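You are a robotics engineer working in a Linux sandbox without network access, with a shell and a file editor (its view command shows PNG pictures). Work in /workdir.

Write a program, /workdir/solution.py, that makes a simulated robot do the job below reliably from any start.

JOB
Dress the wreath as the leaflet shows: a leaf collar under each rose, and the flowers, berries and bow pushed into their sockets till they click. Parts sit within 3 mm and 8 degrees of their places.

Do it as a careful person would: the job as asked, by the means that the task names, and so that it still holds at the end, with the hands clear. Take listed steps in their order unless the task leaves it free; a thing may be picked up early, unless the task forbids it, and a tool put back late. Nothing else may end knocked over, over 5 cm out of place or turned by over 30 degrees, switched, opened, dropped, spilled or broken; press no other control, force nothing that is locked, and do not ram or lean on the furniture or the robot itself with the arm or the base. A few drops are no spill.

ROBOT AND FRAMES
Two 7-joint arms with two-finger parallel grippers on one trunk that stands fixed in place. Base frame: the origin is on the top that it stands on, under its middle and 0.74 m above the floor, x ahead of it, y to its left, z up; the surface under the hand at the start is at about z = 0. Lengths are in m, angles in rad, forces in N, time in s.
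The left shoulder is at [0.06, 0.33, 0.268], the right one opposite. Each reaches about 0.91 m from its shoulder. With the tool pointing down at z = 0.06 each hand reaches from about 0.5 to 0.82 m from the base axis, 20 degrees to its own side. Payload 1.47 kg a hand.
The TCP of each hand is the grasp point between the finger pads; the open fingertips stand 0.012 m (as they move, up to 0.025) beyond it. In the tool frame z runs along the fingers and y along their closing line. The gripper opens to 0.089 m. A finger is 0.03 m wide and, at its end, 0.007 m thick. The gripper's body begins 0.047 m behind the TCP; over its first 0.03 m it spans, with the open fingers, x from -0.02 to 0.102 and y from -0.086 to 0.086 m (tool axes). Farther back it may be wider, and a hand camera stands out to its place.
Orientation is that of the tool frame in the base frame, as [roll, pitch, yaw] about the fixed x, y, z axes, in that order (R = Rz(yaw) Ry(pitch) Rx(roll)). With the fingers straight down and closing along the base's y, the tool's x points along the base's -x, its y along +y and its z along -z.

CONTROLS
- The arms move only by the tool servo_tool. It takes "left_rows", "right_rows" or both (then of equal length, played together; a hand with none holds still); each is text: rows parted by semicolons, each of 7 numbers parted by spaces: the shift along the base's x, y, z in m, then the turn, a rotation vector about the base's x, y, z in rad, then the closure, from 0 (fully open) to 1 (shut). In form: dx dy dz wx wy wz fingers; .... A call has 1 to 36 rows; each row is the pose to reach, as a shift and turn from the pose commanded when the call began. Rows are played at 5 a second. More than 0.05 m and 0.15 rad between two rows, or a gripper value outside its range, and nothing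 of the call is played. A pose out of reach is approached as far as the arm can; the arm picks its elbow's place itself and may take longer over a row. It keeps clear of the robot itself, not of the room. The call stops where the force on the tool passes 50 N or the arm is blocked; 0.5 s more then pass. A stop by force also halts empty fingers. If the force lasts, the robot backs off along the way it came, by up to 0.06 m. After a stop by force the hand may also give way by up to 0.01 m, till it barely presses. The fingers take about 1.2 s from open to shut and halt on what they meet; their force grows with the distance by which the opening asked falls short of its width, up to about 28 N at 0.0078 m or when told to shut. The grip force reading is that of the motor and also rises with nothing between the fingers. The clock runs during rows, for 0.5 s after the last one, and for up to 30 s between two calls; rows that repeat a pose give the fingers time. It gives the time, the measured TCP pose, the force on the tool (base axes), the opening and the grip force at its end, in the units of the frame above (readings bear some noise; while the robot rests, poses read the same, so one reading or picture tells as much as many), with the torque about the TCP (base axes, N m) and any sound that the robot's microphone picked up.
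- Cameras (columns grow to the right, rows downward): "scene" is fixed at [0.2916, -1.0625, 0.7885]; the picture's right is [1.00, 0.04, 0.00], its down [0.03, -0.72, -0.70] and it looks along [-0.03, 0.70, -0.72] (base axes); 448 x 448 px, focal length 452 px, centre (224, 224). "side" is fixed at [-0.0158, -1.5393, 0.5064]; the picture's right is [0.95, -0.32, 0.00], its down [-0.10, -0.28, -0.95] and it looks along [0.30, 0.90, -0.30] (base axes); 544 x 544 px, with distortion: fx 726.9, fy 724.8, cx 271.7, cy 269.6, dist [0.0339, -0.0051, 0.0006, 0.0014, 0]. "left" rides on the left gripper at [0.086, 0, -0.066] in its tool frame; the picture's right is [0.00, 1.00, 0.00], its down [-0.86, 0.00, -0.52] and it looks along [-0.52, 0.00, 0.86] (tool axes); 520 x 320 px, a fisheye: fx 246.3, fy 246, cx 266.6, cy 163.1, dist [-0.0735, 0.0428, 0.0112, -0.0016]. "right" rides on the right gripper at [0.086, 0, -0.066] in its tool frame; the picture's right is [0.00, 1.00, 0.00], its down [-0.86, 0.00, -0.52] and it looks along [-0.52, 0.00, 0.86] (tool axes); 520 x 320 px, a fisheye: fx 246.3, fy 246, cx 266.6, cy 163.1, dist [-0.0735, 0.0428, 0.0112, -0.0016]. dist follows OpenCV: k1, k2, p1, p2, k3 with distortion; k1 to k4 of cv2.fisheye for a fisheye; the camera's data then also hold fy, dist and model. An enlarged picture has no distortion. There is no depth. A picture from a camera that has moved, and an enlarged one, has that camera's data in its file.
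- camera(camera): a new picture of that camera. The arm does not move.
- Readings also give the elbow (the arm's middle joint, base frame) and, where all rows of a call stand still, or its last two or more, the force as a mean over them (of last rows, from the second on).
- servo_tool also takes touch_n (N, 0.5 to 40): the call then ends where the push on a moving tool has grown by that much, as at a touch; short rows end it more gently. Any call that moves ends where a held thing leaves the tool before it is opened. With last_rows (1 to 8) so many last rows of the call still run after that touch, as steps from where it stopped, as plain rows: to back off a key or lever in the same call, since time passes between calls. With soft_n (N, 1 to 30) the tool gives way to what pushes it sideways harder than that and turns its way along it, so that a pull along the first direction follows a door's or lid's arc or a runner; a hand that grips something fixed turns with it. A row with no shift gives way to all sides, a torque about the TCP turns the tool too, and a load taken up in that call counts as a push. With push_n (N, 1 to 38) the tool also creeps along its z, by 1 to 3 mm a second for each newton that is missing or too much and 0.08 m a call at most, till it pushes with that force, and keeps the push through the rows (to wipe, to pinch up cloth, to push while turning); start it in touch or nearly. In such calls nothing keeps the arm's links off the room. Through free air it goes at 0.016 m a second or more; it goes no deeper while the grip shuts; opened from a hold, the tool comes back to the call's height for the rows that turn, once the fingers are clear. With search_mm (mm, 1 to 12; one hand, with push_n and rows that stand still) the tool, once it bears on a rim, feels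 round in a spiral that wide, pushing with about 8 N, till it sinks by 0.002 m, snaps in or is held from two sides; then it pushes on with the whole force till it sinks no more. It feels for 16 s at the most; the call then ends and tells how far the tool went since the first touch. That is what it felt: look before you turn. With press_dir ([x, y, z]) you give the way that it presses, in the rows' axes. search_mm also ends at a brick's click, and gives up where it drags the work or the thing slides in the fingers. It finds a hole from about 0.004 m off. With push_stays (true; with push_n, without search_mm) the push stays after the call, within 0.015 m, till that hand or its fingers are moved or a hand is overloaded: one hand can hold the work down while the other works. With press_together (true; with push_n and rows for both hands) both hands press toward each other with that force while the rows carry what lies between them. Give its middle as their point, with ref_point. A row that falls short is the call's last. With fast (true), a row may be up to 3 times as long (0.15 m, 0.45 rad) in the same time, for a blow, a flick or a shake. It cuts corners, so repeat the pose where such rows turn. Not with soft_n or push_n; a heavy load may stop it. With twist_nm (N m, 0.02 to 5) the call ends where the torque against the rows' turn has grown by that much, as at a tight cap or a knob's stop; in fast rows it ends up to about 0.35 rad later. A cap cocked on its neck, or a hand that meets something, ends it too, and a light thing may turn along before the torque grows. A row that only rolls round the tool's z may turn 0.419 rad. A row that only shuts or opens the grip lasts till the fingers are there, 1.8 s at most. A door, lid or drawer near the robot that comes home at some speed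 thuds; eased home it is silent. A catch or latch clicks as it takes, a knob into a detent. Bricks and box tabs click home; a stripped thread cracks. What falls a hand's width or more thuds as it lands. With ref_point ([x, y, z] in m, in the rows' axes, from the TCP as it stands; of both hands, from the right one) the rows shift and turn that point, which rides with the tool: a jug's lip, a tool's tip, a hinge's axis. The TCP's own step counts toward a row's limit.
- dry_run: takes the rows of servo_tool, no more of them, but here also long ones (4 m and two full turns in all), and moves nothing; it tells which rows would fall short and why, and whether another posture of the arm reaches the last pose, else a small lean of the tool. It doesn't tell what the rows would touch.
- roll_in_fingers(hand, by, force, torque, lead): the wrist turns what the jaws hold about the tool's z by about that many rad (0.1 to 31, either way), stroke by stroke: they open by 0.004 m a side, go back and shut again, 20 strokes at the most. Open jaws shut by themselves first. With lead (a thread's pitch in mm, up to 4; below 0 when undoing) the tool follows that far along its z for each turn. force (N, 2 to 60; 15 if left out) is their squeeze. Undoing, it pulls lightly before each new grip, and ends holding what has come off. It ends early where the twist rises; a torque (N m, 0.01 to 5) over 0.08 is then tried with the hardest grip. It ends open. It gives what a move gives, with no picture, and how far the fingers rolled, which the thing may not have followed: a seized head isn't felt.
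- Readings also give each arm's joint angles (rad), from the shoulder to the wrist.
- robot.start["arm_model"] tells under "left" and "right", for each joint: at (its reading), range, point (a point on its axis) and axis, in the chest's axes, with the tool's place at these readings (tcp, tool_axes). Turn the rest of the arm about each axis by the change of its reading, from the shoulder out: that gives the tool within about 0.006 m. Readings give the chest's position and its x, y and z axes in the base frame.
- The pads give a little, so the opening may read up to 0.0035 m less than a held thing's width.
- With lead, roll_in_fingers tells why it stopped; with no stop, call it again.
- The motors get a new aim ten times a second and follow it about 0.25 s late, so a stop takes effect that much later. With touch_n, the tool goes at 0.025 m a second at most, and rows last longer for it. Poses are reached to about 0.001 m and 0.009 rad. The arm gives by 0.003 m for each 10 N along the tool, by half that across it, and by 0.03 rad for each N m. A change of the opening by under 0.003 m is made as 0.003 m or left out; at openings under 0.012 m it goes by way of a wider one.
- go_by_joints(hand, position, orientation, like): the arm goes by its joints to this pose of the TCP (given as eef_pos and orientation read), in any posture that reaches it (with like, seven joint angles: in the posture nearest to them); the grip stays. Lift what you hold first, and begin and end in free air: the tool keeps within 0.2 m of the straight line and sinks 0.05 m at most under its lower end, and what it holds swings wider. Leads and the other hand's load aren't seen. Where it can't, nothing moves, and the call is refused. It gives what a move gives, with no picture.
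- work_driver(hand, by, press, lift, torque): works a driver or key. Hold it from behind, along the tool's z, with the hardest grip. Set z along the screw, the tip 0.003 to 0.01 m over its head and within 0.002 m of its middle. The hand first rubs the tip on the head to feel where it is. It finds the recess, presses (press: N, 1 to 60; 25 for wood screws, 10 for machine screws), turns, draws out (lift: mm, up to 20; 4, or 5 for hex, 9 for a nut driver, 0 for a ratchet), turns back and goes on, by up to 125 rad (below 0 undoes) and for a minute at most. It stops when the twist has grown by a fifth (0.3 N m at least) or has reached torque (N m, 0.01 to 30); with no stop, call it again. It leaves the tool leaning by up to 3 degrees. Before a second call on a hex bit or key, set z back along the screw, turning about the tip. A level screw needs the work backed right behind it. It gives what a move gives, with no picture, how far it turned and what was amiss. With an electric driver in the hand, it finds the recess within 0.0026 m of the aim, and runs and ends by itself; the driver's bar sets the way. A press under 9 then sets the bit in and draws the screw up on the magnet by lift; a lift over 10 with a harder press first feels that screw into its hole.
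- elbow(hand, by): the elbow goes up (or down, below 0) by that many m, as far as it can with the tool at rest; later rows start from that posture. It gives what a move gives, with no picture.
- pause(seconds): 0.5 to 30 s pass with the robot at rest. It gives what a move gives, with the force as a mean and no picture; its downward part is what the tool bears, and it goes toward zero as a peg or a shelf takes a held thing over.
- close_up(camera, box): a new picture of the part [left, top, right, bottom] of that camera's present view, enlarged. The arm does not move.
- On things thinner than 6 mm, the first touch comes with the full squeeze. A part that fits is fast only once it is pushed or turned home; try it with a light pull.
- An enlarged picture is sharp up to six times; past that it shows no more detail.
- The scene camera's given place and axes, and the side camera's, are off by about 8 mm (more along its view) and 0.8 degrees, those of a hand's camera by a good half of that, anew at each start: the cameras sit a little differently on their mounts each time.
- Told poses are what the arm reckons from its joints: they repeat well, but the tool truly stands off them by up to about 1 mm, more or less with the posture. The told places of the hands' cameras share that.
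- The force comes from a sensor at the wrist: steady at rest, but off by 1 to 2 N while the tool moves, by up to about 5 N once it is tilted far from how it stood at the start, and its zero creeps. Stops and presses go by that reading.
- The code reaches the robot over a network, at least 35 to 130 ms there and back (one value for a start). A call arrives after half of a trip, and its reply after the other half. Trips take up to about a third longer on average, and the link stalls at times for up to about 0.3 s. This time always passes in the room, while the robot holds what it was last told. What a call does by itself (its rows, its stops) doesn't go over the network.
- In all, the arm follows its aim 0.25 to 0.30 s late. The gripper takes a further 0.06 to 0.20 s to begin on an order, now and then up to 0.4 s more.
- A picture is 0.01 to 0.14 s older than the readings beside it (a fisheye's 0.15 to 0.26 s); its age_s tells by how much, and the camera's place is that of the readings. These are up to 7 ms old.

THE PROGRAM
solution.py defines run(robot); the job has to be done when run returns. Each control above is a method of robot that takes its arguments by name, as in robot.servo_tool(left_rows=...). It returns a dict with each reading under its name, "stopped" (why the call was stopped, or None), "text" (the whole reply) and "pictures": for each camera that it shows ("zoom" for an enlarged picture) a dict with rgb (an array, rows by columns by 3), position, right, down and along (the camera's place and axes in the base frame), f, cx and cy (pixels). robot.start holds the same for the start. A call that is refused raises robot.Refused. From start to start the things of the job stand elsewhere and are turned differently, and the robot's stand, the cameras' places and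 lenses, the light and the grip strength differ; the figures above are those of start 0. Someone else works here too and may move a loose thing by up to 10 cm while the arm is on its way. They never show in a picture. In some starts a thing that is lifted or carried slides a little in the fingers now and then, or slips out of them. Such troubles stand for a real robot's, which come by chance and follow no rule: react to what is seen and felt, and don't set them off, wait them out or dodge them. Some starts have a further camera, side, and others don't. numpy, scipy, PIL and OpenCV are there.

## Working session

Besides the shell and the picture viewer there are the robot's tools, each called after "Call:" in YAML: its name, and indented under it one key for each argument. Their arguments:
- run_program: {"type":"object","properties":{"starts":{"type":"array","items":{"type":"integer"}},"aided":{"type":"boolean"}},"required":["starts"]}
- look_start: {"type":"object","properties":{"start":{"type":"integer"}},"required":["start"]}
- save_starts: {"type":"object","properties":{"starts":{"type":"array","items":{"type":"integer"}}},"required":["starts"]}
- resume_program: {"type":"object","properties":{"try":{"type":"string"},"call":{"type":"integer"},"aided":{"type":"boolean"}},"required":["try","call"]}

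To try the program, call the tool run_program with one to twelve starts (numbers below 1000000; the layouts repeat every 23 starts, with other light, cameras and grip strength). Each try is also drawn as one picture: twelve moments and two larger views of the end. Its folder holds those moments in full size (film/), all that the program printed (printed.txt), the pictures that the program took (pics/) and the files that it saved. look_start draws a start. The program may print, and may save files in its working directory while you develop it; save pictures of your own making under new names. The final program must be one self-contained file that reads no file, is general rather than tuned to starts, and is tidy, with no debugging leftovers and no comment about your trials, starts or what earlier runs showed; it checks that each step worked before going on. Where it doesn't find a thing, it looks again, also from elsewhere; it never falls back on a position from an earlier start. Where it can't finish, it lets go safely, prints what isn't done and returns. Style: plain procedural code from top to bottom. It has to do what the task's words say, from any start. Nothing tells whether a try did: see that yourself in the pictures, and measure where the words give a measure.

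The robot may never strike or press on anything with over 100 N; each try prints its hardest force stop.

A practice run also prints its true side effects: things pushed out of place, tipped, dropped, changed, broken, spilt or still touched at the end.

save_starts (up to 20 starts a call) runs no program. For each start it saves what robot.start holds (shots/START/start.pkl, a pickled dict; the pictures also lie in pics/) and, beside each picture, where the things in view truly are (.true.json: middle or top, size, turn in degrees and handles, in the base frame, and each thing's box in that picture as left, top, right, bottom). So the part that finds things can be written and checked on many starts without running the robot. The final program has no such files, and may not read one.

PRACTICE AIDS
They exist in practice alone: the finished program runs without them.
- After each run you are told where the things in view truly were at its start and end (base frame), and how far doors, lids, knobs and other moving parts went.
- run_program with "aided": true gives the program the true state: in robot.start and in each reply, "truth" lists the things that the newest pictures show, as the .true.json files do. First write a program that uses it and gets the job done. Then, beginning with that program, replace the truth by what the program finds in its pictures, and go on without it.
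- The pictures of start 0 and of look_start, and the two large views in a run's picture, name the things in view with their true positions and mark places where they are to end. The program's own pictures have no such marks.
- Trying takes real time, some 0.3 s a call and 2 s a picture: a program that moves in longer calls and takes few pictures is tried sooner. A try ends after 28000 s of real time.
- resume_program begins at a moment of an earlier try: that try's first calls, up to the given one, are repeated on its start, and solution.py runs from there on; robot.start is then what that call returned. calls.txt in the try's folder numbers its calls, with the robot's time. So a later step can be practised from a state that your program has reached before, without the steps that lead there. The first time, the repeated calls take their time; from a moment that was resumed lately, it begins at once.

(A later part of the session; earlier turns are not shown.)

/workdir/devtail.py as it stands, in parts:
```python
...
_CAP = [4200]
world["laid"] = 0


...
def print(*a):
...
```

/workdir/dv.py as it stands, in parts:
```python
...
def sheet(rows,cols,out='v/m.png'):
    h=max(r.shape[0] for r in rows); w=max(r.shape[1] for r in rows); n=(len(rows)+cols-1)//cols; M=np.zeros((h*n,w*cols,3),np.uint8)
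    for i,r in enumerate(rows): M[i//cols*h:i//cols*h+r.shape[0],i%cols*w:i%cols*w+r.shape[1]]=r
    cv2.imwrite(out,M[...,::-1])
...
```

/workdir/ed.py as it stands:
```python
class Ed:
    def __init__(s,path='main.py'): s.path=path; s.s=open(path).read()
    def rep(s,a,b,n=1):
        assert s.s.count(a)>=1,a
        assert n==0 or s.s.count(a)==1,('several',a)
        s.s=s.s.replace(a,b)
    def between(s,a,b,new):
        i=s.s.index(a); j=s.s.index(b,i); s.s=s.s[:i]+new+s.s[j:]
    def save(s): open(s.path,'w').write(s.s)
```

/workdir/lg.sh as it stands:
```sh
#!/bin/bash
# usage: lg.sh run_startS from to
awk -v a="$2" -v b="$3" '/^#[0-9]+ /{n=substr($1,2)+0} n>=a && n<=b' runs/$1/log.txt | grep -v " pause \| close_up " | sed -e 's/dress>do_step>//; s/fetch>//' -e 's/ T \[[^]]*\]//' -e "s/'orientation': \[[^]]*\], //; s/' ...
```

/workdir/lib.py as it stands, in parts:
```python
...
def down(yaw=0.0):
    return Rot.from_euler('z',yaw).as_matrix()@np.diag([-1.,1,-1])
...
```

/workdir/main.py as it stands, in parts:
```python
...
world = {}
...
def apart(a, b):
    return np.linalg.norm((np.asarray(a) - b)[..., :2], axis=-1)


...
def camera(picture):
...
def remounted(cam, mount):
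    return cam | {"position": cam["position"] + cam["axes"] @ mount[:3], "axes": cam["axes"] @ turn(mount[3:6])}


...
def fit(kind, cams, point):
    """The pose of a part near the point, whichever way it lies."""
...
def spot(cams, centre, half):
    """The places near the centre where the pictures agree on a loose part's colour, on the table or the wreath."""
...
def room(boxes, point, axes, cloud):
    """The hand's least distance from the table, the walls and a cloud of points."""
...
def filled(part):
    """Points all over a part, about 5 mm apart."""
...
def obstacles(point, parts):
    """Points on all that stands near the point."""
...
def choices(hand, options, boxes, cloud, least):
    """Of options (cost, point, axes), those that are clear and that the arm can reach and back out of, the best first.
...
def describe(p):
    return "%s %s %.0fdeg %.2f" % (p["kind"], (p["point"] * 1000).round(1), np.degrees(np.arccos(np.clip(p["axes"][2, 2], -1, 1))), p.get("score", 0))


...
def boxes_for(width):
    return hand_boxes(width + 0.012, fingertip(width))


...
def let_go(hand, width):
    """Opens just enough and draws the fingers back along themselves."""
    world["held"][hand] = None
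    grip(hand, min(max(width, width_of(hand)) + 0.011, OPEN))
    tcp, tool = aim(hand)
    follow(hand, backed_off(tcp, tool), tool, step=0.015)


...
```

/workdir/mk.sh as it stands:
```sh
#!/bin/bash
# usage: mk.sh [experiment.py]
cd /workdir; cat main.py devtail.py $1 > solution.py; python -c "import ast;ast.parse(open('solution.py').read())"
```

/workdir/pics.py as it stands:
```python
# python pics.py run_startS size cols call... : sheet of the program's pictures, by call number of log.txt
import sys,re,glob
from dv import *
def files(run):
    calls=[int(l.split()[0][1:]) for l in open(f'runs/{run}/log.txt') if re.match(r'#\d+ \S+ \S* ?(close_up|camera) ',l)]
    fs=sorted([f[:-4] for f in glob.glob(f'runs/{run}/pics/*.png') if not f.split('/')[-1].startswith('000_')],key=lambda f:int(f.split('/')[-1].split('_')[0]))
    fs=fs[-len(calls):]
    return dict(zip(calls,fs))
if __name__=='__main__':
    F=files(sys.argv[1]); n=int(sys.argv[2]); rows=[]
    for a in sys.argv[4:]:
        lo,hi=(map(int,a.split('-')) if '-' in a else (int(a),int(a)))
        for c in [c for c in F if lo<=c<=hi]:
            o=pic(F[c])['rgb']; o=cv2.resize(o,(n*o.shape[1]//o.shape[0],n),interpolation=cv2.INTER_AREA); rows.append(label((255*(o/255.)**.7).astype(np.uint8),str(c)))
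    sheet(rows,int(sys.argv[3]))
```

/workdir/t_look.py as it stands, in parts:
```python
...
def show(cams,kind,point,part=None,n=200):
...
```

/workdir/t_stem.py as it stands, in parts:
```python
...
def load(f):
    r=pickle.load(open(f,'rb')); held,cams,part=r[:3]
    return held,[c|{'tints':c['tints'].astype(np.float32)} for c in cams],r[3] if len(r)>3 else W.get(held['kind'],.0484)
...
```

```bash
cd /workdir && ./lg.sh 043_start59 1049 1058 330; echo; ./lg.sh 043_start59 1075 1080 330 | tail -12; python pics.py 043_start57 330 3 941-964
```

```text
#1049 1637.4 dress>pick>travel>go go_by_joints {'right', [0.292, 0.019, 0.117], 'like': [0.655, 0.048, 0.066, 2.403, 0.833, 0.9, -2.332]}
    right pos [0.2915, 0.0184, 0.117] rpy [3.04, -0.618, 2.478] F [-0.2, 0.1, 0.2] w 0.0888 q [0.696, 0.047, 0.024, 2.405, 0.841, 0.901, -2.337]
#1050 1639.1 dress>pick>travel>go go_by_joints {'right', [0.373, -0.035, 0.115], 'like': [0.405, 0.025, 0.0, 2.624, 1.677, 0.911, -2.568]}
    right pos [0.3734, -0.0356, 0.1155] rpy [-3.138, -1.052, 1.543] F [-0.6, 0.1, 0.1] w 0.0888 q [0.51, 0.03, -0.11, 2.621, 1.674, 0.923, -2.571]
#1051 1639.1 dress>pick>travel dry_run {'right': '2 rows, last 0.00266 0.09514 -0.07359 0 0 0 0'}
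#1052 1640.4 dress>pick>travel servo_tool {'right': '3 rows, last 0 0 -0.01859 0 0 0 0'}
    right pos [0.373, -0.0354, 0.097] rpy [-3.141, -1.043, 1.546] F [-0.1, 0.1, 0.1] w 0.0888 q [0.508, 0.091, -0.106, 2.611, 1.712, 0.927, -2.628]
  >>>    grasp lean 60 askew 30 room 7.9
#1053 1642.1 dress>pick>grip>shift servo_tool {'right': '2 rows, last 0 0 0 0 0 0 0.42568'}
    right pos [0.373, -0.0354, 0.097] rpy [-3.141, -1.043, 1.546] F [-0.2, 0.2, 0.1] w 0.0508 q [0.508, 0.091, -0.106, 2.611, 1.712, 0.927, -2.628]
  >>>    check 0.94 [-0.2  2.   0. ]
#1056 1645.4 dress>pick servo_tool {'right': '22 rows, last 0.00266 0.09514 -0.05500 0 0 0 0.42568', 'touch_n': 4}
    right pos [0.3729, -0.0117, 0.0834] rpy [-3.141, -1.042, 1.546] F [-0.8, 0.0, 0.1] w 0.0508 q [0.417, 0.162, 0.056, 2.564, 1.792, 0.885, -2.67]
    | stopped in row 7 (right hand): the force on the tool changed by as much as was asked; the commanded pose now lies on the row's line, as far along as the tool got
  >>>    reached [ -2.5 -71.6  41.5]
  >>>    no grip 0.0508
#1057 1646.8 dress>pick>let_go>grip>shift servo_tool {'right': '2 rows, last 0 0 0 0 0 0 0.30405'}
    right pos [0.3734, -0.012, 0.0834] rpy [-3.141, -1.043, 1.546] F [-0.6, 0.1, 0.1] w 0.0619 q [0.417, 0.162, 0.054, 2.564, 1.791, 0.887, -2.672]
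#1058 1649.0 dress>pick>let_go servo_tool {'right': '8 rows, last -0.00266 -0.09514 0.05500 0 0 0 0.30405'}
    right pos [0.3702, -0.1072, 0.1382] rpy [3.14, -1.042, 1.546] F [-0.2, 0.2, 0.2] w 0.0619 q [0.255, -0.122, -0.094, 2.707, 1.412, 1.023, -2.492]
  >>> berry [375.8  74.2  26.7] 90deg 1.09 1

#1077 1681.8 dress>pick>travel servo_tool {'right': '3 rows, last 0 0 -0.01955 0 0 0 0'}
    right pos [0.3732, -0.0323, 0.0956] rpy [-3.138, -1.049, 1.546] F [-0.6, 0.1, 0.0] w 0.0888 q [0.414, 0.103, -0.005, 2.604, 1.717, 0.922, -2.637]
  >>>    grasp lean 60 askew 30 room 7.0
#1078 1683.4 dress>pick>grip>shift servo_tool {'right': '2 rows, last 0 0 0 0 0 0 0.42568'}
    right pos [0.3731, -0.0322, 0.0954] rpy [-3.138, -1.049, 1.544] F [-0.7, 0.2, 0.0] w 0.0508 q [0.414, 0.103, -0.005, 2.604, 1.717, 0.922, -2.637]
#1079 1685.5 dress>pick servo_tool {'right': '22 rows, last 0.00190 0.09507 -0.05500 0 0 0 0.42568', 'touch_n': 4}
    right pos [0.3736, -0.0096, 0.0838] rpy [-3.14, -1.047, 1.548] F [-1.2, 1.2, 2.0] w 0.0508 q [0.447, 0.168, 0.03, 2.559, 1.796, 0.892, -2.67]
    | stopped in row 7 (right hand): the force on the tool changed by as much as was asked; the commanded pose now lies on the row's line, as far along as the tool got
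  >>>    reached [ -1.7 -72.3  42.8]
  >>>    no grip 0.0508
#1080 1686.9 dress>pick>let_go>grip>shift servo_tool {'right': '2 rows, last 0 0 0 0 0 0 0.30405'}
    right pos [0.3738, -0.0098, 0.0833] rpy [-3.14, -1.04, 1.546] F [-0.8, 0.6, 2.1] w 0.0619 q [0.447, 0.168, 0.03, 2.559, 1.794, 0.887, -2.667]
```

View /workdir/v/m.png

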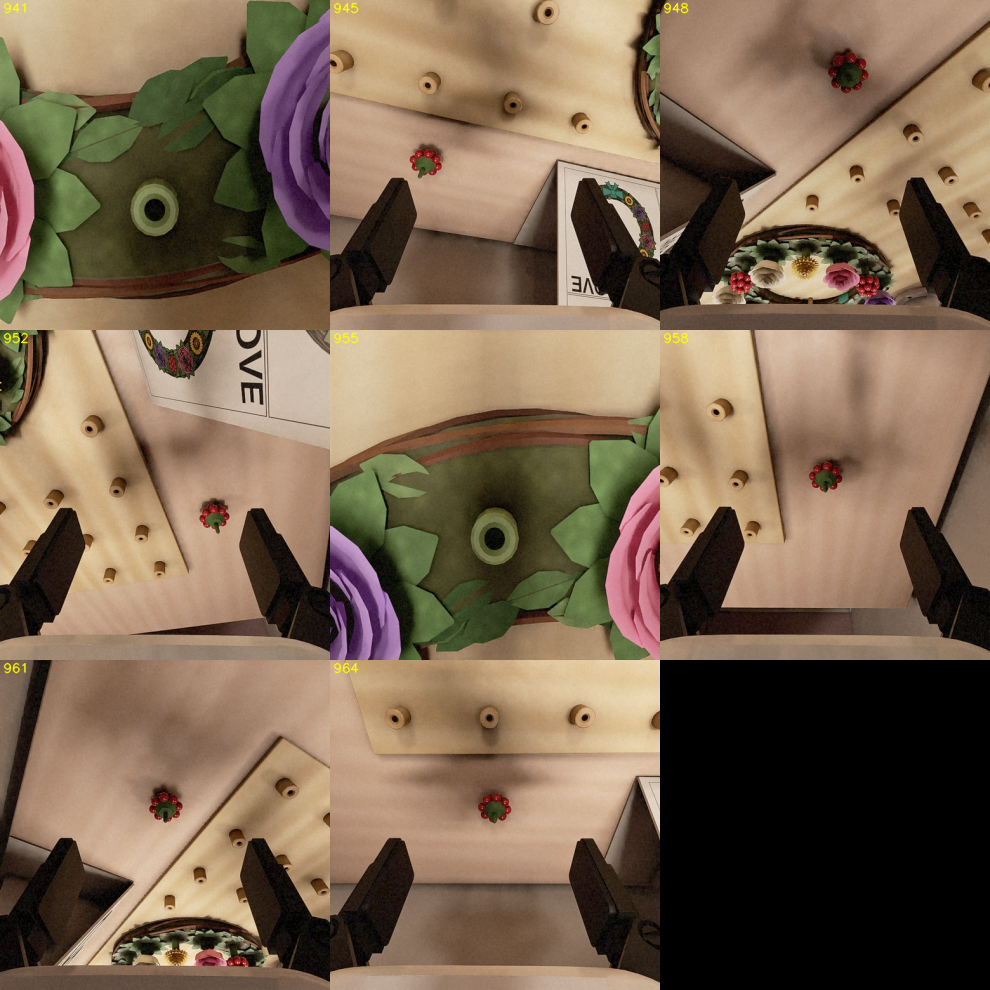

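```bash
cd /workdir && cat t_look.py; cat dv.py; grep -ho "\(mum\|berry\|pink\|purple\|cream\) \[[^]]*\] 1[5-8][0-9]deg [01]\.[0-9]*" runs/*/out.txt | awk '$NF>0.6' | sort | uniq | head -30; nproc
```

```text
# python t_look.py run_startS lookcall kind x y z : evidence pictures
from pics import *
import main as M, pickle
def load(run,call):
    cks=sorted(int(f.split('_')[-1][:-4]) for f in glob.glob(f'runs/{run}/ck_*.pkl')); ck=max(c for c in cks if c<call)
    M.world['moss']={0:.11,1:.11,2:.15,3:.14,4:.12,10:.09,15:.07}.get(int(run.split('start')[1]),.12); M.world.update(pickle.load(open(f'runs/{run}/ck_{ck}.pkl','rb')))
    F=files(run); cams=[]; hands={int(l.split()[0][1:]):('left' if "'left'" in l else 'right') for l in open(f'runs/{run}/log.txt') if re.match(r'#\d+ \S+ \S* ?(close_up|camera) ',l)}
    for c in [c for c in F if ck<c<=call]:
        p=pic(F[c]); h=hands[c]; cam=M.remounted(M.camera(p),M.world['mount'][h]); cam['position']=cam['position']-M.world['offset'][h]; cam['rgb']=p['rgb']; cams.append(cam)
    return cams
def show(cams,kind,point,part=None,n=200):
    rows=[]
    for cam in cams:
        v=M.view(cam,kind,point,.0005); half={"bow": 0.07, "collar": 0.055}.get(kind, 0.047)
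        uv=M.project(cam,M.plane(point,half,.0005,v['axes'])).astype(np.float32); o=cv2.remap(cam['rgb'],uv[...,0],uv[...,1],cv2.INTER_LINEAR); o=(255*(o/255.)**.7).astype(np.uint8)
        e=np.dstack([np.clip(v['head']/.0005**2,0,1)*255,np.clip(v['stem']/.0005**2/3,0,1)*255,np.clip(-v['head']/.0005**2,0,1)*160]).astype(np.uint8)
        if part:
            for name,P in M.SHAPES[kind]:
                q=M.project(v,(P-M.MIDDLE[kind]*M.UP)@part['axes'].T+part['point']); cv2.polylines(e,[cv2.convexHull(np.rint(q*16).astype(np.int32))],True,(255,255,255),1,cv2.LINE_AA,4)
        rows+= [cv2.resize(o,(n,n)),cv2.resize(e,(n,n))]
    return rows
if __name__=='__main__':
    rows=[]
    for a in sys.argv[1:]:
        run,call,kind,x,y,z=a.split(':'); cams=load(run,int(call)); p=np.array([x,y,z],float)/1000
        part=M.fit(kind,cams,p); print(M.describe(part)); rows+=show(cams,kind,p,part)
    sheet(rows,6)
# dev helpers
import pickle,numpy as np,cv2,time,sys
np.set_printoptions(precision=4,suppress=True,linewidth=170)
NAME={'leaf collar':'collar','yellow mum':'mum','berry pick':'berry','pink rose':'pink','purple rose':'purple','cream rose':'cream'}
HEIGHT={'collar':.014,'mum':.0405,'berry':.044,'pink':.0465,'purple':.0465,'cream':.0465,'bow':.04}
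def conv(S,p):
    c={'position':np.array(p['position']),'axes':np.stack([p['right'],p['down'],p['along']],1),'f':np.array([p['f'],p.get('fy',p['f'])]),'centre':np.array([p['cx'],p['cy']])-.5,'rgb':p['rgb']}
    if p.get('model')=='fisheye': c['dist']=p['dist']
    c['tints']=S.tints(p['rgb']); return c
def best3(S,T,X):
    out=[]
    for k in range(0,len(T),4 if len(T)>4 else 2):
        G=T[k:k+(4 if len(T)>4 else 2)]
        def marg(c):
            uv=S.project(c,X); return min(*uv,*(np.array(c['rgb'].shape[1::-1])-uv))
        c=max(G,key=marg)
        if marg(c)>0: out.append(c)
    return out
def draw(S,kind,cam,p,R,rad=.05,n=150):
    d=S.unit(p-cam['position']); U=S.unit(np.cross(d,[0,0,1.])); V=np.cross(d,U); g=np.arange(-n//2,n//2)*2*rad/n
    o=S.sample(cam,cam['rgb'],p+g[None,:,None]*U+g[:,None,None]*V); o=(255*(o/255.)**.7).astype(np.uint8)
    v={'position':cam['position'],'axes':np.stack([U,V,d],1),'f':np.linalg.norm(p-cam['position'])/(2*rad/n),'centre':np.array([n//2,n//2])}
    for name,P in S.SHAPES[kind]:
        uv=S.project(v,(P-S.MIDDLE[kind]*S.UP)@R.T+p); cv2.polylines(o,[cv2.convexHull(np.rint(uv*16).astype(np.int32))],True,(255,255,255) if name=='head' else (0,255,255),1,cv2.LINE_AA,4)
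    return o
def sheet(rows,cols,out='v/m.png'):
    h=max(r.shape[0] for r in rows); w=max(r.shape[1] for r in rows); n=(len(rows)+cols-1)//cols; M=np.zeros((h*n,w*cols,3),np.uint8)
    for i,r in enumerate(rows): M[i//cols*h:i//cols*h+r.shape[0],i%cols*w:i%cols*w+r.shape[1]]=r
    cv2.imwrite(out,M[...,::-1])
def label(o,t): o=np.ascontiguousarray(o); cv2.putText(o,t,(3,12),0,.42,(255,255,0),1,cv2.LINE_AA); return o
import json,glob
def pic(path):
    p=json.load(open(path+'.json')); p['rgb']=cv2.imread(path+'.png')[...,::-1].copy(); return p
berry [ 340.  -546.7   24. ] 179deg 1.54
berry [ 340.4 -546.    24.3] 176deg 1.32
berry [ 340.5 -546.1   24.5] 178deg 1.09
berry [ 340.5 -546.4   23.9] 179deg 1.39
berry [ 340.6 -546.6   23.6] 179deg 1.64
berry [ 340.6 -546.6   23.7] 178deg 1.55
berry [ 340.7 -546.4   23.5] 179deg 1.60
berry [ 340.7 -547.2   24.4] 177deg 1.13
berry [ 340.9 -547.5   23. ] 179deg 1.48
berry [ 340.9 -547.6   24.1] 176deg 1.36
berry [ 341.  -547.2   23.1] 180deg 1.41
berry [ 341.1 -547.2   24.1] 179deg 1.45
berry [ 341.1 -547.3   23.6] 179deg 1.36
berry [ 341.1 -547.4   23.7] 179deg 1.59
berry [ 341.2 -547.4   24. ] 178deg 1.45
berry [ 341.2 -547.5   23.2] 178deg 1.48
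berry [ 341.3 -547.3   23.8] 179deg 1.29
berry [ 341.3 -547.3   23.9] 179deg 1.60
berry [ 341.5 -547.    23.9] 178deg 1.44
berry [ 341.5 -547.1   24.5] 180deg 1.46
berry [ 341.5 -547.3   23.9] 179deg 1.50
berry [ 355.2 -379.1   27.5] 155deg 0.85
berry [ 361.  -613.4   24.3] 177deg 1.39
berry [ 361.2 -613.3   23.7] 177deg 1.27
berry [ 361.4 -614.2   24. ] 179deg 1.28
berry [ 361.5 -613.5   23.7] 176deg 1.54
berry [ 361.5 -614.1   23.5] 178deg 1.41
berry [ 361.6 -613.4   23.5] 180deg 1.56
berry [ 361.7 -615.3   23.7] 175deg 1.43
berry [ 361.7 -615.4   23.5] 180deg 1.43
2
```

```bash
cd /workdir && cat > t_59.py <<'EOF'
import pickle, numpy as np, main as M
M.world.update(pickle.load(open('runs/043_start59/ck_1063.pkl','rb')))
from scipy.spatial.transform import Rotation
tool=Rotation.from_euler('xyz',[-3.141,-1.042,1.546]).as_matrix()
stop=np.array([0.3729,-0.0117,0.0834])-M.world['offset']['right']; goal=stop-np.array([-2.5,-71.6,41.5])/1000
boxes=M.boxes_for(0.039)
print('room as checked', M.room(boxes,goal,tool,M.obstacles(np.array([0.3758,0.0742,0.0267]),[])))
for p in M.world['done']:
    r=[M.room(boxes,q,tool,M.filled(p)) for q in (stop,goal)]
    if min(r)<0.005: print(p['kind'],p['socket'],p['point'].round(3),np.round(r,4), 'distance',M.apart(p['point'],[0.3758,0.0742,0]).round(3))
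EOF
python t_59.py; python su.py 043_start50 043_start53 043_start55 043_start56 2>&1 | cut -c1-200 | head -70
```

```text
room as checked 0.007864522111267218
pink 10 [ 0.368 -0.115  0.064] [-0.0014 -0.0047] distance 0.19
== 043_start50
#229 collar [499 139 12 ] 0deg 0.77 0 | Lle G 1/0/5.1 socket 10 lean 0 p4:14.2 p4:14.7 p4:-0.7 collar in socket 10 at 399 s
#522 purple [ 455 -454 31 ] 47deg 0.94 0 | Lri G 19/30/9.4 lost the purple [0.404 0.15 0.139] Lri
#717 berry [ 430 -681 35] 2deg 0.90 0 | Lri G 4/0/11.9 lost the berry [0.405 0.146 0.137] Lri
#762 berry [365 77 24] 134deg 1.32 0 | Lri G 23/110/7.9 laid down, lean 63, tilt 47, -3.0
#834 berry [ 343 -714 26] 6deg 0.95 0 | Lri G 3/0/9.2 lost the berry [0.406 0.143 0.14 ] Lri SURVEY
#1076 berry [178 112 34 ] 0deg 0.60 0 | Lri
#1090 berry [157 150 23] 134deg 1.33 0 | Lri G 35/100/6.1 laid down, lean 63, tilt 37, -0.8
#1163 bow [ 152 -562 34 ] 0deg 0.54 0 | Lri G 34/0/9.9 laid down, lean 0, tilt 0, -0.3
== 043_start53
#625 berry [ 389 -518 29 ] 87deg 0.98 0 | Lri G 20/70/7.7 laid down, lean 63, tilt 7, 1.7
#658 berry [309 70 29] 0deg 1.00 0 | Lri
#672 berry [276 119 24] 178deg 1.53 0 | Lri G 30/150/7.1 laid down, lean 63, tilt 87, -3.2
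#702 berry [329 10 29] 0deg 1.00 0 | Lri G 18/70/8.2 laid down, lean 63, tilt 7, 0.5
#823 mum [189 -69 37] 6deg 1.02 0 | Lri G 28/30/9.1 lost the mum [0.407 0.145 0.138] Lri
#907 mum [411 89 23] 142deg 1.22 0 | Lri G 12/130/7.7 laid down, lean 52, tilt 78, 1.7
#938 mum [309 30 29] 0deg 1.00 0 | Lri G 29/70/7.3 laid down, lean 63, tilt 7, 1.0
== 043_start55
#64 collar [288 16 12 ] 0deg 0.83 0 | Lri G 11/11/5.7 socket 2 lean 11 p4:14.5 p4:15.7 p4:-0.8 collar in socket 2 at 157 s
#133 collar [171 175 12 ] 0deg 0.78 0 | Lri G 1/0/5.5 check 0.0 [-114. 84. 0.]
#227 collar [171 175 18] 1deg 1.23 1 | Lri
#249 collar [234 135 18] 0deg 1.22 0 | Lle G 12/11/4.7 lost the collar [0.241 0.125 0.072] socket 8 lean 12 Lri
#287 collar [233 134 18] 0deg 1.23 0 | Lle G 12/11/4.8 socket 8 lean 12 p4:-0.6 collar in socket 8 at 507 s SURVEY
#871 mum [405 185 34 ] 0deg 0.85 0 | Lri G 4/0/16.1 M[-0.2 -0.1 0.1][-0 3 0]c0.63 socket 5 lean 3 p4:13.1 p4:15.1 p4:12.5 p10:1.4 p11:-0.1! mum in socket 5 at 1388 s
== 043_start56
#634 berry [ 361 -615 23] 175deg 1.43 0 | Lri G 29/150/7.1 laid down, lean 63, tilt 87, -2.9
#665 berry [308 69 29] 0deg 1.00 0 | Lri G 18/70/8.2 laid down, lean 63, tilt 7, 0.5
#697 berry [328 9 29] 0deg 1.00 0 | Lri
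#712 berry [387 -4 24] 180deg 1.45 0 | Lri G 29/150/7.2 laid down, lean 63, tilt 87, -2.8
#741 berry [348 69 29] 0deg 1.00 0 | Lri G 17/70/8.4 laid down, lean 63, tilt 7, 1.6
#863 berry [365 9 22] 162deg 0.94 0 | Lri G 29/150/7.1 laid down, lean 63, tilt 87, -2.7
#1022 bow [ 137 -527 29] 23deg 1.32 0 | Lri G 24/0/7.2 laid down, lean 0, tilt 0, 0.2
#1107 berry [348 29 29] 0deg 1.00 1 | Lri G 28/150/7.4 laid down, lean 63, tilt 87, -3.5
#1138 berry [308 9 29] 0deg 1.00 1 | Lri G 18/70/8.6 laid down, lean 63, tilt 7, 1.4
```

```bash
cd /workdir && cp main.py old_main9.py && python - <<'EOF'
from ed import Ed
e=Ed()
e.rep('''    """Points on all that stands near the point."""''','''    """Points on all that stands near the point, or is tall enough to meet a hand that leans toward it."""''')
e.rep('''if apart(part["point"], point) < 0.18]''','''if apart(part["point"], point) < 0.3]''')
e.rep('''    return np.vstack([cloud[apart(cloud, point) < 0.15], world["tall"]])
''','''    is_near = apart(cloud, point) < 0.17 + 2 * np.maximum(cloud[:, 2] - point[2], -0.01)
    return np.vstack([cloud[is_near], world["tall"]])
''')
e.rep('''    levels = [(0.034, heads, False), (0.012, ("collar",), False)]
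''','''    levels = [(0.034, heads, False), (0.012, heads + ("collar",), False)]
''')
e.rep('''(0.04, ("collar",), True)]''','''(0.04, heads + ("collar",), True)]''')
e.rep('''    ways = choices(hand, options, boxes_for(width), obstacles(part["point"], others), 0.0015 - 0.001 * failures)
''','''    barred = [way for place, way in world["barred"] if apart(place, part["point"]) < 0.015]
    options = [(cost + 5 * sum(axes[:, 2] @ way > 0.93 for way in barred), point, axes) for cost, point, axes in options]
    ways = choices(hand, options, boxes_for(width), obstacles(part["point"], others), 0.0015 - 0.001 * failures)
''')
e.rep('''        let_go(hand, width)
        return False
    print("   width"''','''        world["barred"].append((part["point"], axes[:, 2]))
        let_go(hand, width)
        return False
    print("   width"''')
e.rep('''fallen=None, laid=0)''','''fallen=None, laid=0, barred=[])''')
e.save()
EOF
cat > t_lv.py <<'EOF'
# old against new spot on the looks of a run
from t_look import *
import old_main9 as O
O.world=M.world
def centre(cams):
    A=np.zeros((3,3)); b=np.zeros(3)
    for c in cams:
        d=c['axes'][:,2]; P=np.eye(3)-np.outer(d,d); A+=P; b+=P@c['position']
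    return np.linalg.solve(A,b)
for run in sys.argv[1:]:
    n=extra=0
    for l in open(f'runs/{run}/out.txt'):
        if '   look ' not in l: continue
        call=int(l.split()[0][1:]); cams=load(run,call); p=centre(cams)
        a,b=O.spot(cams,p,.12),M.spot(cams,p,.12); n+=1
        for q in b:
            same=[r for r in a if r['kind']==q['kind'] and M.apart(r['point'],q['point'])<.025]
            if not same: extra+=1; print(run,call,'new',M.describe(q),'->',M.describe(M.fit(q['kind'],cams,q['point'])))
            elif abs(same[0]['point'][2]-q['point'][2])>.001:
                f,g=M.fit(q['kind'],cams,same[0]['point']),M.fit(q['kind'],cams,q['point'])
                if abs(f['score']-g['score'])>.08: print(run,call,'differs',M.describe(f),'|',M.describe(g))
    print(run,n,'looks',extra,'new',flush=True)
EOF
(python t_lv.py 043_start57 043_start59 043_start50 > r1.txt 2>&1 &); timeout 550 python t_lv.py 043_start53 043_start56 043_start61 > r2.txt 2>&1; sleep 5; cat r1.txt r2.txt | cut -c1-170
```

```text
043_start57 289 new cream [ 193.4 -588.6   12. ] 0deg 0.57 -> cream [ 193.4 -579.1   22.5] 150deg 0.05
043_start57 467 new cream [ 386.3 -462.5   12. ] 0deg 0.47 -> cream [ 390.3 -462.5   31.9] 81deg -0.10
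043_start57 521 new cream [ 517.8 -506.5   12. ] 0deg 0.51 -> cream [ 524.4 -500.4   19.6] 62deg 0.10
043_start57 521 new cream [ 516.3 -578.5   12. ] 0deg 0.44 -> cream [ 512.5 -597.5   14. ] 180deg 0.16
043_start57 521 new mum [ 466.8 -488.5   12. ] 0deg 0.34 -> mum [ 429.7 -456.4   48.5] 95deg 0.19
043_start57 623 new berry [ 219.8 -480.9   12. ] 0deg 0.34 -> berry [ 257.4 -485.6   36.2] 1deg 0.99
043_start57 688 new bow [ 194.8 -479.2   12. ] 0deg 0.67 -> bow [ 187.2 -494.2   38.5] 22deg 1.33
043_start57 964 new berry [ 574.9 -578.    12. ] 0deg 0.59 -> berry [ 569.5 -570.6   14.9] 180deg 1.70
043_start57 1004 new berry [ 575.8 -577.3   12. ] 0deg 0.60 -> berry [ 569.5 -570.7   15.3] 179deg 1.67
043_start57 1044 new berry [ 576.9 -575.5   12. ] 0deg 0.59 -> berry [ 569.4 -570.8   15.4] 180deg 1.67
043_start57 1084 new berry [ 577.2 -575.5   12. ] 0deg 0.60 -> berry [ 569.5 -570.7   15.3] 179deg 1.69
043_start57 26 looks 11 new
043_start59 229 new cream [486.7 219.7  12. ] 0deg 0.44 -> cream [486.1 192.2  22.3] 150deg 0.19
043_start59 414 new berry [ 517.1 -578.2   12. ] 0deg 0.43 -> berry [ 510.1 -579.1   23.4] 15deg 0.10
043_start59 796 new mum [ 379.8 -570.    12. ] 0deg 0.36 -> mum [ 347.7 -546.    56. ] 40deg -0.01
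043_start59 839 new mum [ 215.1 -551.3   12. ] 0deg 0.31 -> mum [ 175.1 -542.2   26.7] 115deg 0.15
043_start59 883 new mum [ 189.6 -411.9   12. ] 0deg 0.35 -> mum [ 243.1 -377.2   70.8] 85deg -0.00
043_start59 27 looks 5 new
043_start50 878 new berry [325.   98.8  12. ] 0deg 0.50 -> berry [331.9  96.7  22.8] 62deg -0.28
043_start50 32 looks 1 new
043_start53 217 new cream [29.9 31.6 12. ] 0deg 0.53 -> cream [47.1 25.6 26.4] 77deg 0.51
043_start53 284 new berry [ 384.8 -491.2   12. ] 0deg 0.55 -> berry [ 386.5 -522.5   29.4] 73deg 0.84
043_start53 284 new pink [ 461.3 -527.2   12. ] 0deg 0.38 -> pink [ 446.7 -556.    43.5] 3deg 0.92
043_start53 441 differs bow [ 305.9 -665.9   38.6] 23deg 1.43 | bow [ 300.6 -664.7   39.5] 31deg 0.64
043_start53 441 new cream [ 284.8 -689.3   12. ] 0deg 0.42 -> cream [ 280.4 -677.3   97.4] 148deg -0.02
043_start53 794 new bow [ 316.7 -656.4   12. ] 0deg 0.75 -> bow [ 306.5 -666.    38.5] 23deg 1.67
043_start53 28 looks 5 new
043_start56 339 new cream [ 367.7 -600.2   12. ] 0deg 0.57 -> cream [ 379.7 -572.2   45.5] 2deg 1.04
043_start56 392 new cream [ 454.7 -704.    12. ] 0deg 0.45 -> cream [ 464.7 -661.6   45.8] 1deg 1.07
043_start56 29 looks 2 new
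043_start61 283 new cream [ 146.5 -558.    12. ] 0deg 0.57 -> cream [ 148.6 -579.7   17.3] 170deg 0.23
043_start61 21 looks 1 new
```

```bash
cd /workdir && python - <<'EOF'
from ed import Ed
e=Ed()
e.between('    res, heads, found = 0.0015,', '        is_wide = is_on_wreath', '''    high = dict.fromkeys(("pink", "purple", "mum", "berry", "bow"), 0.3) | {"cream": 0.42}
    low = {"collar": 0.45, "mum": 0.42, "berry": 0.42}
    res, levels, found = 0.0015, [(0.034, high, False), (0.012, low, False)], []
    if apart(centre, world["origin"]) < 0.17 + np.max(half):
        levels += [(0.06, high, True), (0.04, low, True)]
    for height, least_votes, is_on_wreath in levels:
''')
e.rep('''        for kind in kinds:
            sigma''','''        for kind, least in least_votes.items():
            sigma''')
e.rep('''            least = {"cream": 0.42, "collar": 0.45}.get(kind, 0.3)
''','')
e.rep('''    """The places near the centre where the pictures agree on a loose part's colour, on the table or the wreath."""''',
'''    """The places near the centre where the pictures agree on a loose part's colour, on the table or the wreath.

    Heads are looked for high up; collars, and small heads that lie upside down, low down.
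    """''')
e.save()
EOF
sed -n '/^def spot/,/^def is_loose/p' main.py
cat > t_lv2.py <<'EOF'
# upturned parts: votes in look pictures; surveys: new candidates
from t_look import *
import old_main9 as O
O.world=M.world
def centre(cams):
    A=np.zeros((3,3)); b=np.zeros(3)
    for c in cams:
        d=c['axes'][:,2]; P=np.eye(3)-np.outer(d,d); A+=P; b+=P@c['position']
    return np.linalg.solve(A,b)
if sys.argv[1]=='up':
  for f in sorted(glob.glob('runs/03[4-9]*/out.txt')+glob.glob('runs/043*/out.txt')):
    run=f.split('/')[1]; seen=[]
    for l in open(f):
        if '   look ' not in l: continue
        for kind,xyz,deg,sc in re.findall(r"(mum|berry|pink|purple|cream) \[([^]]*)\] (\d+)deg ([\d.]+)",l):
            p=np.array(xyz.split(),float)/1000
            if int(deg)<140 or float(sc)<.7 or any(M.apart(p,q)<.01 for q in seen): continue
            seen.append(p); call=int(l.split()[0][1:])
            try: cams=load(run,call); c=centre(cams)
            except Exception as e: continue
            v=[[round(float(q['score']),2) for q in S.spot(cams,c,.12) if q['kind']==kind and M.apart(q['point'],p)<.04] for S in (O,M)]
            print(run,call,kind,p.round(3),deg,v,flush=True)
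else:
  for run in sorted(f.split('/')[1] for f in glob.glob('runs/043*/out.txt')+glob.glob('runs/039*/out.txt')):
    call=[int(l.split()[0][1:]) for l in open(f'runs/{run}/out.txt') if '   survey' in l][0]
    ck=min(int(f.split('_')[-1][:-4]) for f in glob.glob(f'runs/{run}/ck_*.pkl')); M.world.update(pickle.load(open(f'runs/{run}/ck_{ck}.pkl','rb')))
    F=files(run); cams=[]
    for c in [c for c in F if c<=call][-9:]:
        cam=M.remounted(M.camera(pic(F[c])),M.world['mount']['right']); cam['position']=cam['position']-M.world['offset']['right']; cams.append(cam)
    a,b=(S.spot(cams,M.world['origin'],(.36,.64)) for S in (O,M))
    print(run,len(a),len(b),[M.describe(q) for q in b if not any(r['kind']==q['kind'] and M.apart(r['point'],q['point'])<.025 for r in a)],flush=True)
EOF
(python t_lv2.py sv > r1.txt 2>&1 &); timeout 500 python t_lv2.py up > r2.txt 2>&1; sleep 20; cat r1.txt r2.txt | cut -c1-170
```

```text
def spot(cams, centre, half):
    """The places near the centre where the pictures agree on a loose part's colour, on the table or the wreath.

    Heads are looked for high up; collars, and small heads that lie upside down, low down.
    """
    high = dict.fromkeys(("pink", "purple", "mum", "berry", "bow"), 0.3) | {"cream": 0.42}
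    low = {"collar": 0.45, "mum": 0.42, "berry": 0.42}
    res, levels, found = 0.0015, [(0.034, high, False), (0.012, low, False)], []
    if apart(centre, world["origin"]) < 0.17 + np.max(half):
        levels += [(0.06, high, True), (0.04, low, True)]
    for height, least_votes, is_on_wreath in levels:
        is_wide = is_on_wreath and np.max(half) > 0.2
        grid = plane(np.r_[(world["origin"] if is_wide else centre)[:2], height], 0.22 if is_wide else half, res)
        inner = (abs(apart(grid, world["origin"]) - 0.13) < 0.05) | (not is_on_wreath)
        maps = []
        for cam in cams:
            rays, tint = cam["position"] - grid, patch(cam, grid)
            steep = ramp(rays[..., 2] / np.linalg.norm(rays, axis=2) - 0.6, 0.15).astype(np.float32)
            c = colours(tint, res)
            allow_for_wreath(c, tint, cam, grid)
            maps.append({name: np.float32(m * steep) for name, m in c.items()})
        for kind, least in least_votes.items():
            sigma = (0.3 if kind in ("bow", "collar") else 0.2) * np.sqrt(AREA[kind]) / res
            known = sum(np.maximum(m[kind], m["ground"]) for m in maps)
            vote = blur(sum(m[kind] for m in maps), sigma) / (blur(known, sigma) + 0.5)
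            peaks = (vote == cv2.dilate(vote, np.ones((25, 25), np.uint8))) & (vote > least) & inner
            peaks[[0, -1]] = peaks[:, [0, -1]] = False
            found += [{"kind": kind, "point": point, "axes": np.eye(3), "score": score}
                      for point, score in zip(grid[peaks], vote[peaks])]
    found = sorted(filter(is_loose, found), key=lambda part: -part["score"])
    return [part for i, part in enumerate(found) if all(
        other["kind"] != part["kind"] or apart(other["point"], part["point"]) > 0.025 for other in found[:i])]


def is_loose(part):
039_start39 22 22 []
039_start40 24 24 []
034_start33 419 berry [ 0.362 -0.613  0.024] 179 [[0.37], [0.57]]
034_start35 479 purple [0.346 0.11  0.02 ] 179 [[0.75], [0.75]]
034_start35 960 mum [0.426 0.108 0.021] 178 [[0.6], [0.72]]
034_start48 289 berry [ 0.341 -0.547  0.024] 178 [[0.39], [0.64]]
034_start48 961 berry [0.386 0.015 0.024] 179 [[0.43], [0.69]]
034_start48 1052 berry [0.356 0.023 0.024] 178 [[0.44], [0.66]]
034_start48 1206 berry [0.355 0.037 0.024] 178 [[0.37], [0.67]]
039_start41 964 mum [0.358 0.062 0.024] 142 [[0.7], [0.76]]
039_start42 425 pink [0.369 0.18  0.018] 180 [[0.56], [0.56]]
039_start46 566 purple [ 0.552 -0.488  0.011] 179 [[0.52], [0.52]]
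039_start46 843 mum [0.428 0.096 0.023] 144 [[0.68], [0.75]]
043_start53 672 berry [0.277 0.119 0.024] 178 [[0.4], [0.71]]
043_start53 865 mum [0.411 0.089 0.024] 142 [[0.67], [0.77]]
043_start56 339 berry [ 0.363 -0.615  0.024] 180 [[0.39], [0.64]]
043_start56 712 berry [ 0.388 -0.005  0.024] 180 [[0.41], [0.67]]
043_start56 836 berry [0.366 0.01  0.022] 162 [[0.4], [0.66]]
043_start56 1120 berry [0.376 0.022 0.024] 178 [[0.36], [0.66]]
043_start57 952 berry [ 0.569 -0.571  0.016] 178 [[0.31], [0.65]]
```

```bash
cd /workdir && sleep 200; cat r1.txt | cut -c1-200; grep -h "lost the" runs/0[234]*/out.txt | awk '{print $4}' | sort | uniq -c; grep -A2 "lost the cream" runs/*/out.txt | cut -c1-260; cat exp_drop.py
```

```text
039_start39 22 22 []
039_start40 24 24 []
039_start41 22 22 []
039_start42 23 23 []
039_start43 22 22 []
039_start44 23 23 []
039_start45 22 22 []
039_start46 22 22 []
039_start47 23 23 []
039_start49 23 23 []
043_start50 21 21 []
043_start51 21 21 []
043_start52 21 21 []
043_start53 21 21 []
043_start54 22 22 []
043_start55 23 23 []
043_start56 22 22 []
043_start57 24 24 []
043_start58 22 22 []
043_start59 21 21 []
043_start60 23 23 []
043_start61 23 23 []
     11 berry
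      9 bow
     11 collar
      6 cream
      9 mum
      5 pink
      7 purple
runs/020_start1/out.txt:#588    lost the cream
runs/020_start1/out.txt-#588 cream [ 572.4 -642.9   34. ] 0deg 0.82 0
runs/020_start1/out.txt-#596    look right ['cream [ 565.5 -639.9   35. ] 3deg 1.13', 'purple [ 474.  -607.6   43.7] 1deg 0.97', 'berry [ 549.4 -530.    37.8] 18deg 0.05']
--
runs/020_start1/out.txt:#617    lost the cream
runs/020_start1/out.txt-#617 pink [ 430.6 -434.9   45.5] 5deg 0.77 0
runs/020_start1/out.txt-#625    look right ['pink [ 429.9 -435.4   45.3] 3deg 1.02', 'purple [ 514.9 -440.8   46.1] 3deg 1.08', 'mum [ 359.6 -405.9   36.8] 1deg 1.05', 'mum [ 519.9 -361.9   39.1] 5deg 0.95', 'berry [ 349.6 -479.9   37. ] 5deg 0.99']
--
runs/020_start1/out.txt:#1077    lost the cream
runs/020_start1/out.txt-#1077 pink [482.7  79.2  29.5] 0deg 1.00 0
runs/020_start1/out.txt-#1085    look right ['pink [495.9  59.7  33. ] 48deg 0.75', 'mum [519.7 -19.9  38. ] 5deg 0.90', 'berry [499.2  63.2  29.1] 12deg 0.15']
--
runs/020_start1/out.txt:#1429    lost the cream
runs/020_start1/out.txt-#1444    survey 6 [('cream', 0.6, -0.43), ('cream', 0.22, -0.43), ('cream', 0.47, 0.2), ('pink', 0.42, -0.29), ('purple', 0.3, -0.1), ('mum', 0.36, -0.41), ('mum', 0.53, -0.36), ('mum', 0.52, -0.02), ('mum', 0.35, 0.2), ('berry', 0.35, 
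runs/020_start1/out.txt-#1444 cream [467.4 200.1  34. ] 0deg 0.64 0
--
runs/022_start0/out.txt:#410    lost the cream [0.406 0.145 0.144]
runs/022_start0/out.txt-#421    look right ['cream [464.1  78.6  19.5] 180deg 0.88']
runs/022_start0/out.txt-#421 cream [464.1  78.6  19.5] 180deg 0.88 0
--
runs/034_start37/out.txt:#425    lost the cream [0.407 0.146 0.143]
runs/034_start37/out.txt-#436    look right ['mum [426.5  34.7  36. ] 1deg 1.07', 'cream [408.6 180.1  33.1] 47deg 0.96']
runs/034_start37/out.txt-#436 cream [408.6 180.1  33.1] 47deg 0.96 0


def drop_test(path, plan):
    def run(robot):
        world.update(_pickle.load(open("/workdir/runs/" + path, "rb")), robot=robot)
        world["now"].update(robot.start)
        _count[0] = int(path.split("_")[-1][:-4])
        rng = np.random.default_rng(_count[0] + len(plan))
        def record(tag, point):
            cams = views_of("right", np.r_[point[:2], 0.03], 0.14, 0.19, 0.13, rng.uniform(0, 0.5))
            truth = call("camera", camera="scene").get("truth")
            _pickle.dump((tag, point, _small(cams), truth, world["done"], world["origin"], world["axes"]), open("drop_%d.pkl" % _count[0], "wb"))
            print("recorded", tag)
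        for kind, socket, aside, height, tilt in plan:
            loose = [p for p in world["parts"] if p["kind"] == kind and apart(p["point"], world["origin"]) > 0.2]
            if not loose:
                continue
            part = min(loose, key=lambda p: apart(p["point"], kit([0, 0.1, 0])))
            look("right", part["point"], 0)
            near = [p for p in world["parts"] if p["kind"] == kind and apart(p["point"], part["point"]) < 0.04]
            if not near or not pick("right", near[0], 6, 0.001):
                continue
            target = kit(SOCKETS[socket] + np.r_[aside, height] * MM) + MIDDLE[kind] * UP
            tool = facing(bearing(target - shoulder("right")), tilt)
            if travel("right", target - tool @ world["held"]["right"]["point"], tool):
                world["held"]["right"] = None
                grip("right", OPEN)
                call("pause", seconds=2)
                record(kind, target)
            else:
                lay_down("right")
        for hand in OTHER:
            travel(hand, *parking(hand))
    return run
```

```bash
cd /workdir && cat > t_cu.py <<'EOF'
from t_look import *
src=open('main.py').read().replace('low = {"collar": 0.45,','low = {"cream": 0.2, "collar": 0.45,').replace('{"cream": 0.42}','{"cream": 0.2}').replace('other["kind"] != part["kind"] or apart(other["point"], part["point"]) > 0.025 for','other["point"][2] != part["point"][2] or other["kind"] != part["kind"] or apart(other["point"], part["point"]) > 0.025 for')
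G={}; exec(src,G); G['world']=M.world
if __name__=='__main__':
    cams=load('022_start0',421); p=np.array([.464,.0786,.02])
    print([M.describe(q) for q in G['spot'](cams,p,.12) if q['kind']=='cream'])
    part=M.fit('cream',cams,np.r_[p[:2],.034]); print(M.describe(part)); sheet(show(cams,'cream',p,part),6)
EOF
python t_cu.py
```

```text
['cream [455.   83.1  34. ] 0deg 0.64', 'cream [468.5  74.1  12. ] 0deg 0.63']
cream [463.7  78.   19.6] 179deg 1.06
```

View /workdir/v/m.png

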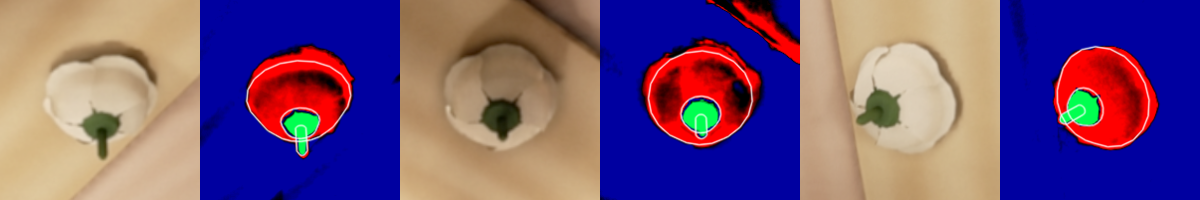

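```bash
cd /workdir && python - <<'EOF'
from ed import Ed
e=Ed()
e.rep('''low = {"collar": 0.45, "mum": 0.42, "berry": 0.42}''','''low = {"collar": 0.45, "mum": 0.42, "berry": 0.42, "cream": 0.55}''')
e.rep('''collars, and small heads that lie upside down, low down.''','''collars, and small or pale heads that lie upside down, low down.''')
e.save()
e=Ed('devtail.py')
e.rep('world["laid"] = 0\n','world["laid"], world["barred"] = 0, []\n')
e.save()
EOF
(python t_lv2.py sv > r1.txt 2>&1 &)
echo 'run = resume_from("043_start59/ck_1063.pkl")' > x.py; ./mk.sh x.py; sed -n '1061,1065p' runs/043_start59/calls.txt; grep "^#106[2-4] " runs/043_start59/log.txt | cut -c1-100; grep "^#95[4-6] " runs/043_start57/log.txt | cut -c1-100; sed -n '953,957p' runs/043_start57/calls.txt
```

```text
1061 1654.1 s go_by_joints
1062 1655.2 s pause
1063 1655.3 s close_up
1064 1658.0 s go_by_joints
1065 1659.1 s pause
#1062 1655.2 dress>fetch>sight>snap pause {'seconds': 0.5}
#1063 1655.2 dress>fetch>sight>snap close_up {'camera': 'right', 'box': [218, 6, 313, 100]}
#1064 1658.0 dress>fetch>look>look>views_of>travel>go go_by_joints {'hand': 'right', 'position': [0.
#954 1497.2 dress>fetch>sight>snap pause {'seconds': 0.5}
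#955 1497.2 dress>fetch>sight>snap close_up {'camera': 'right', 'box': [218, 5, 313, 100]}
#956 1500.0 dress>fetch>look>look>views_of>travel>go go_by_joints {'hand': 'right', 'position': [0.5
953 1496.0 s go_by_joints
954 1497.2 s pause
955 1497.2 s close_up
956 1500.0 s go_by_joints
957 1501.1 s pause
```

Call:
resume_program:
  try: "043_start59"
  call: 1063

```text
start 59: the program ran to its end; ended at 1978 s after 183 calls; force stops 0; side effects: none; picture: runs/044_start59/film.png
truly, at the start (base frame, m): leaf collar middle [0.194, 0.05, 0.016], turned -26.0 degrees; leaf collar middle [0.15, 0.18, 0.015], turned 8.0 degrees; leaf collar middle [0.33, 0.04, 0.016], turned -56.0 degrees; leaf collar middle [0.33, 0.152, 0.016], turned -39.0 degrees; leaf collar middle [0.44, 0.04, 0.016], turned -22.0 degrees; leaf collar middle [0.491, 0.181, 0.016], turned -42.0 degrees; yellow mum middle [0.19, -0.07, 0.031], turned -90.0 degrees; purple rose middle [0.305, -0.54, 0.032], turned -82.0 degrees; berry pick middle [0.338, -0.601, 0.03], turned -47.0 degrees; pink rose middle [0.508, -0.574, 0.023], turned -119.0 degrees; yellow mum middle [0.47, -0.07, 0.031], turned -90.0 degrees; cream rose middle [0.509, -0.708, 0.023], turned 138.0 degrees; berry pick middle [0.224, -0.69, 0.031], turned 27.0 degrees; cream rose middle [0.38, -0.57, 0.034], turned -91.0 degrees; yellow mum middle [0.195, -0.618, 0.029], turned 116.0 degrees; pink rose middle [0.415, -0.458, 0.032], turned 145.0 degrees
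truly, at the end (base frame, m): leaf collar middle [0.45, -0.293, 0.036], turned -28.0 degrees; leaf collar middle [0.369, -0.115, 0.036], turned 104.0 degrees; leaf collar middle [0.262, -0.349, 0.036], turned -23.0 degrees; leaf collar middle [0.45, -0.186, 0.036], turned -38.0 degrees; leaf collar middle [0.368, -0.363, 0.036], turned -19.0 degrees; leaf collar middle [0.262, -0.129, 0.036], turned -49.0 degrees; yellow mum middle [0.223, -0.167, 0.051], turned 96.0 degrees; purple rose middle [0.262, -0.349, 0.054], turned -117.0 degrees; berry pick middle [0.313, -0.368, 0.053], turned 78.0 degrees; pink rose middle [0.369, -0.114, 0.054], turned -146.0 degrees; yellow mum middle [0.223, -0.31, 0.051], turned 142.0 degrees; cream rose middle [0.45, -0.185, 0.054], turned 72.0 degrees; berry pick middle [0.461, -0.239, 0.053], turned -91.0 degrees; cream rose middle [0.449, -0.293, 0.054], turned -128.0 degrees; yellow mum middle [0.417, -0.141, 0.051], turned 114.0 degrees; pink rose middle [0.368, -0.363, 0.054], turned 21.0 degrees
#1246 left over []
```

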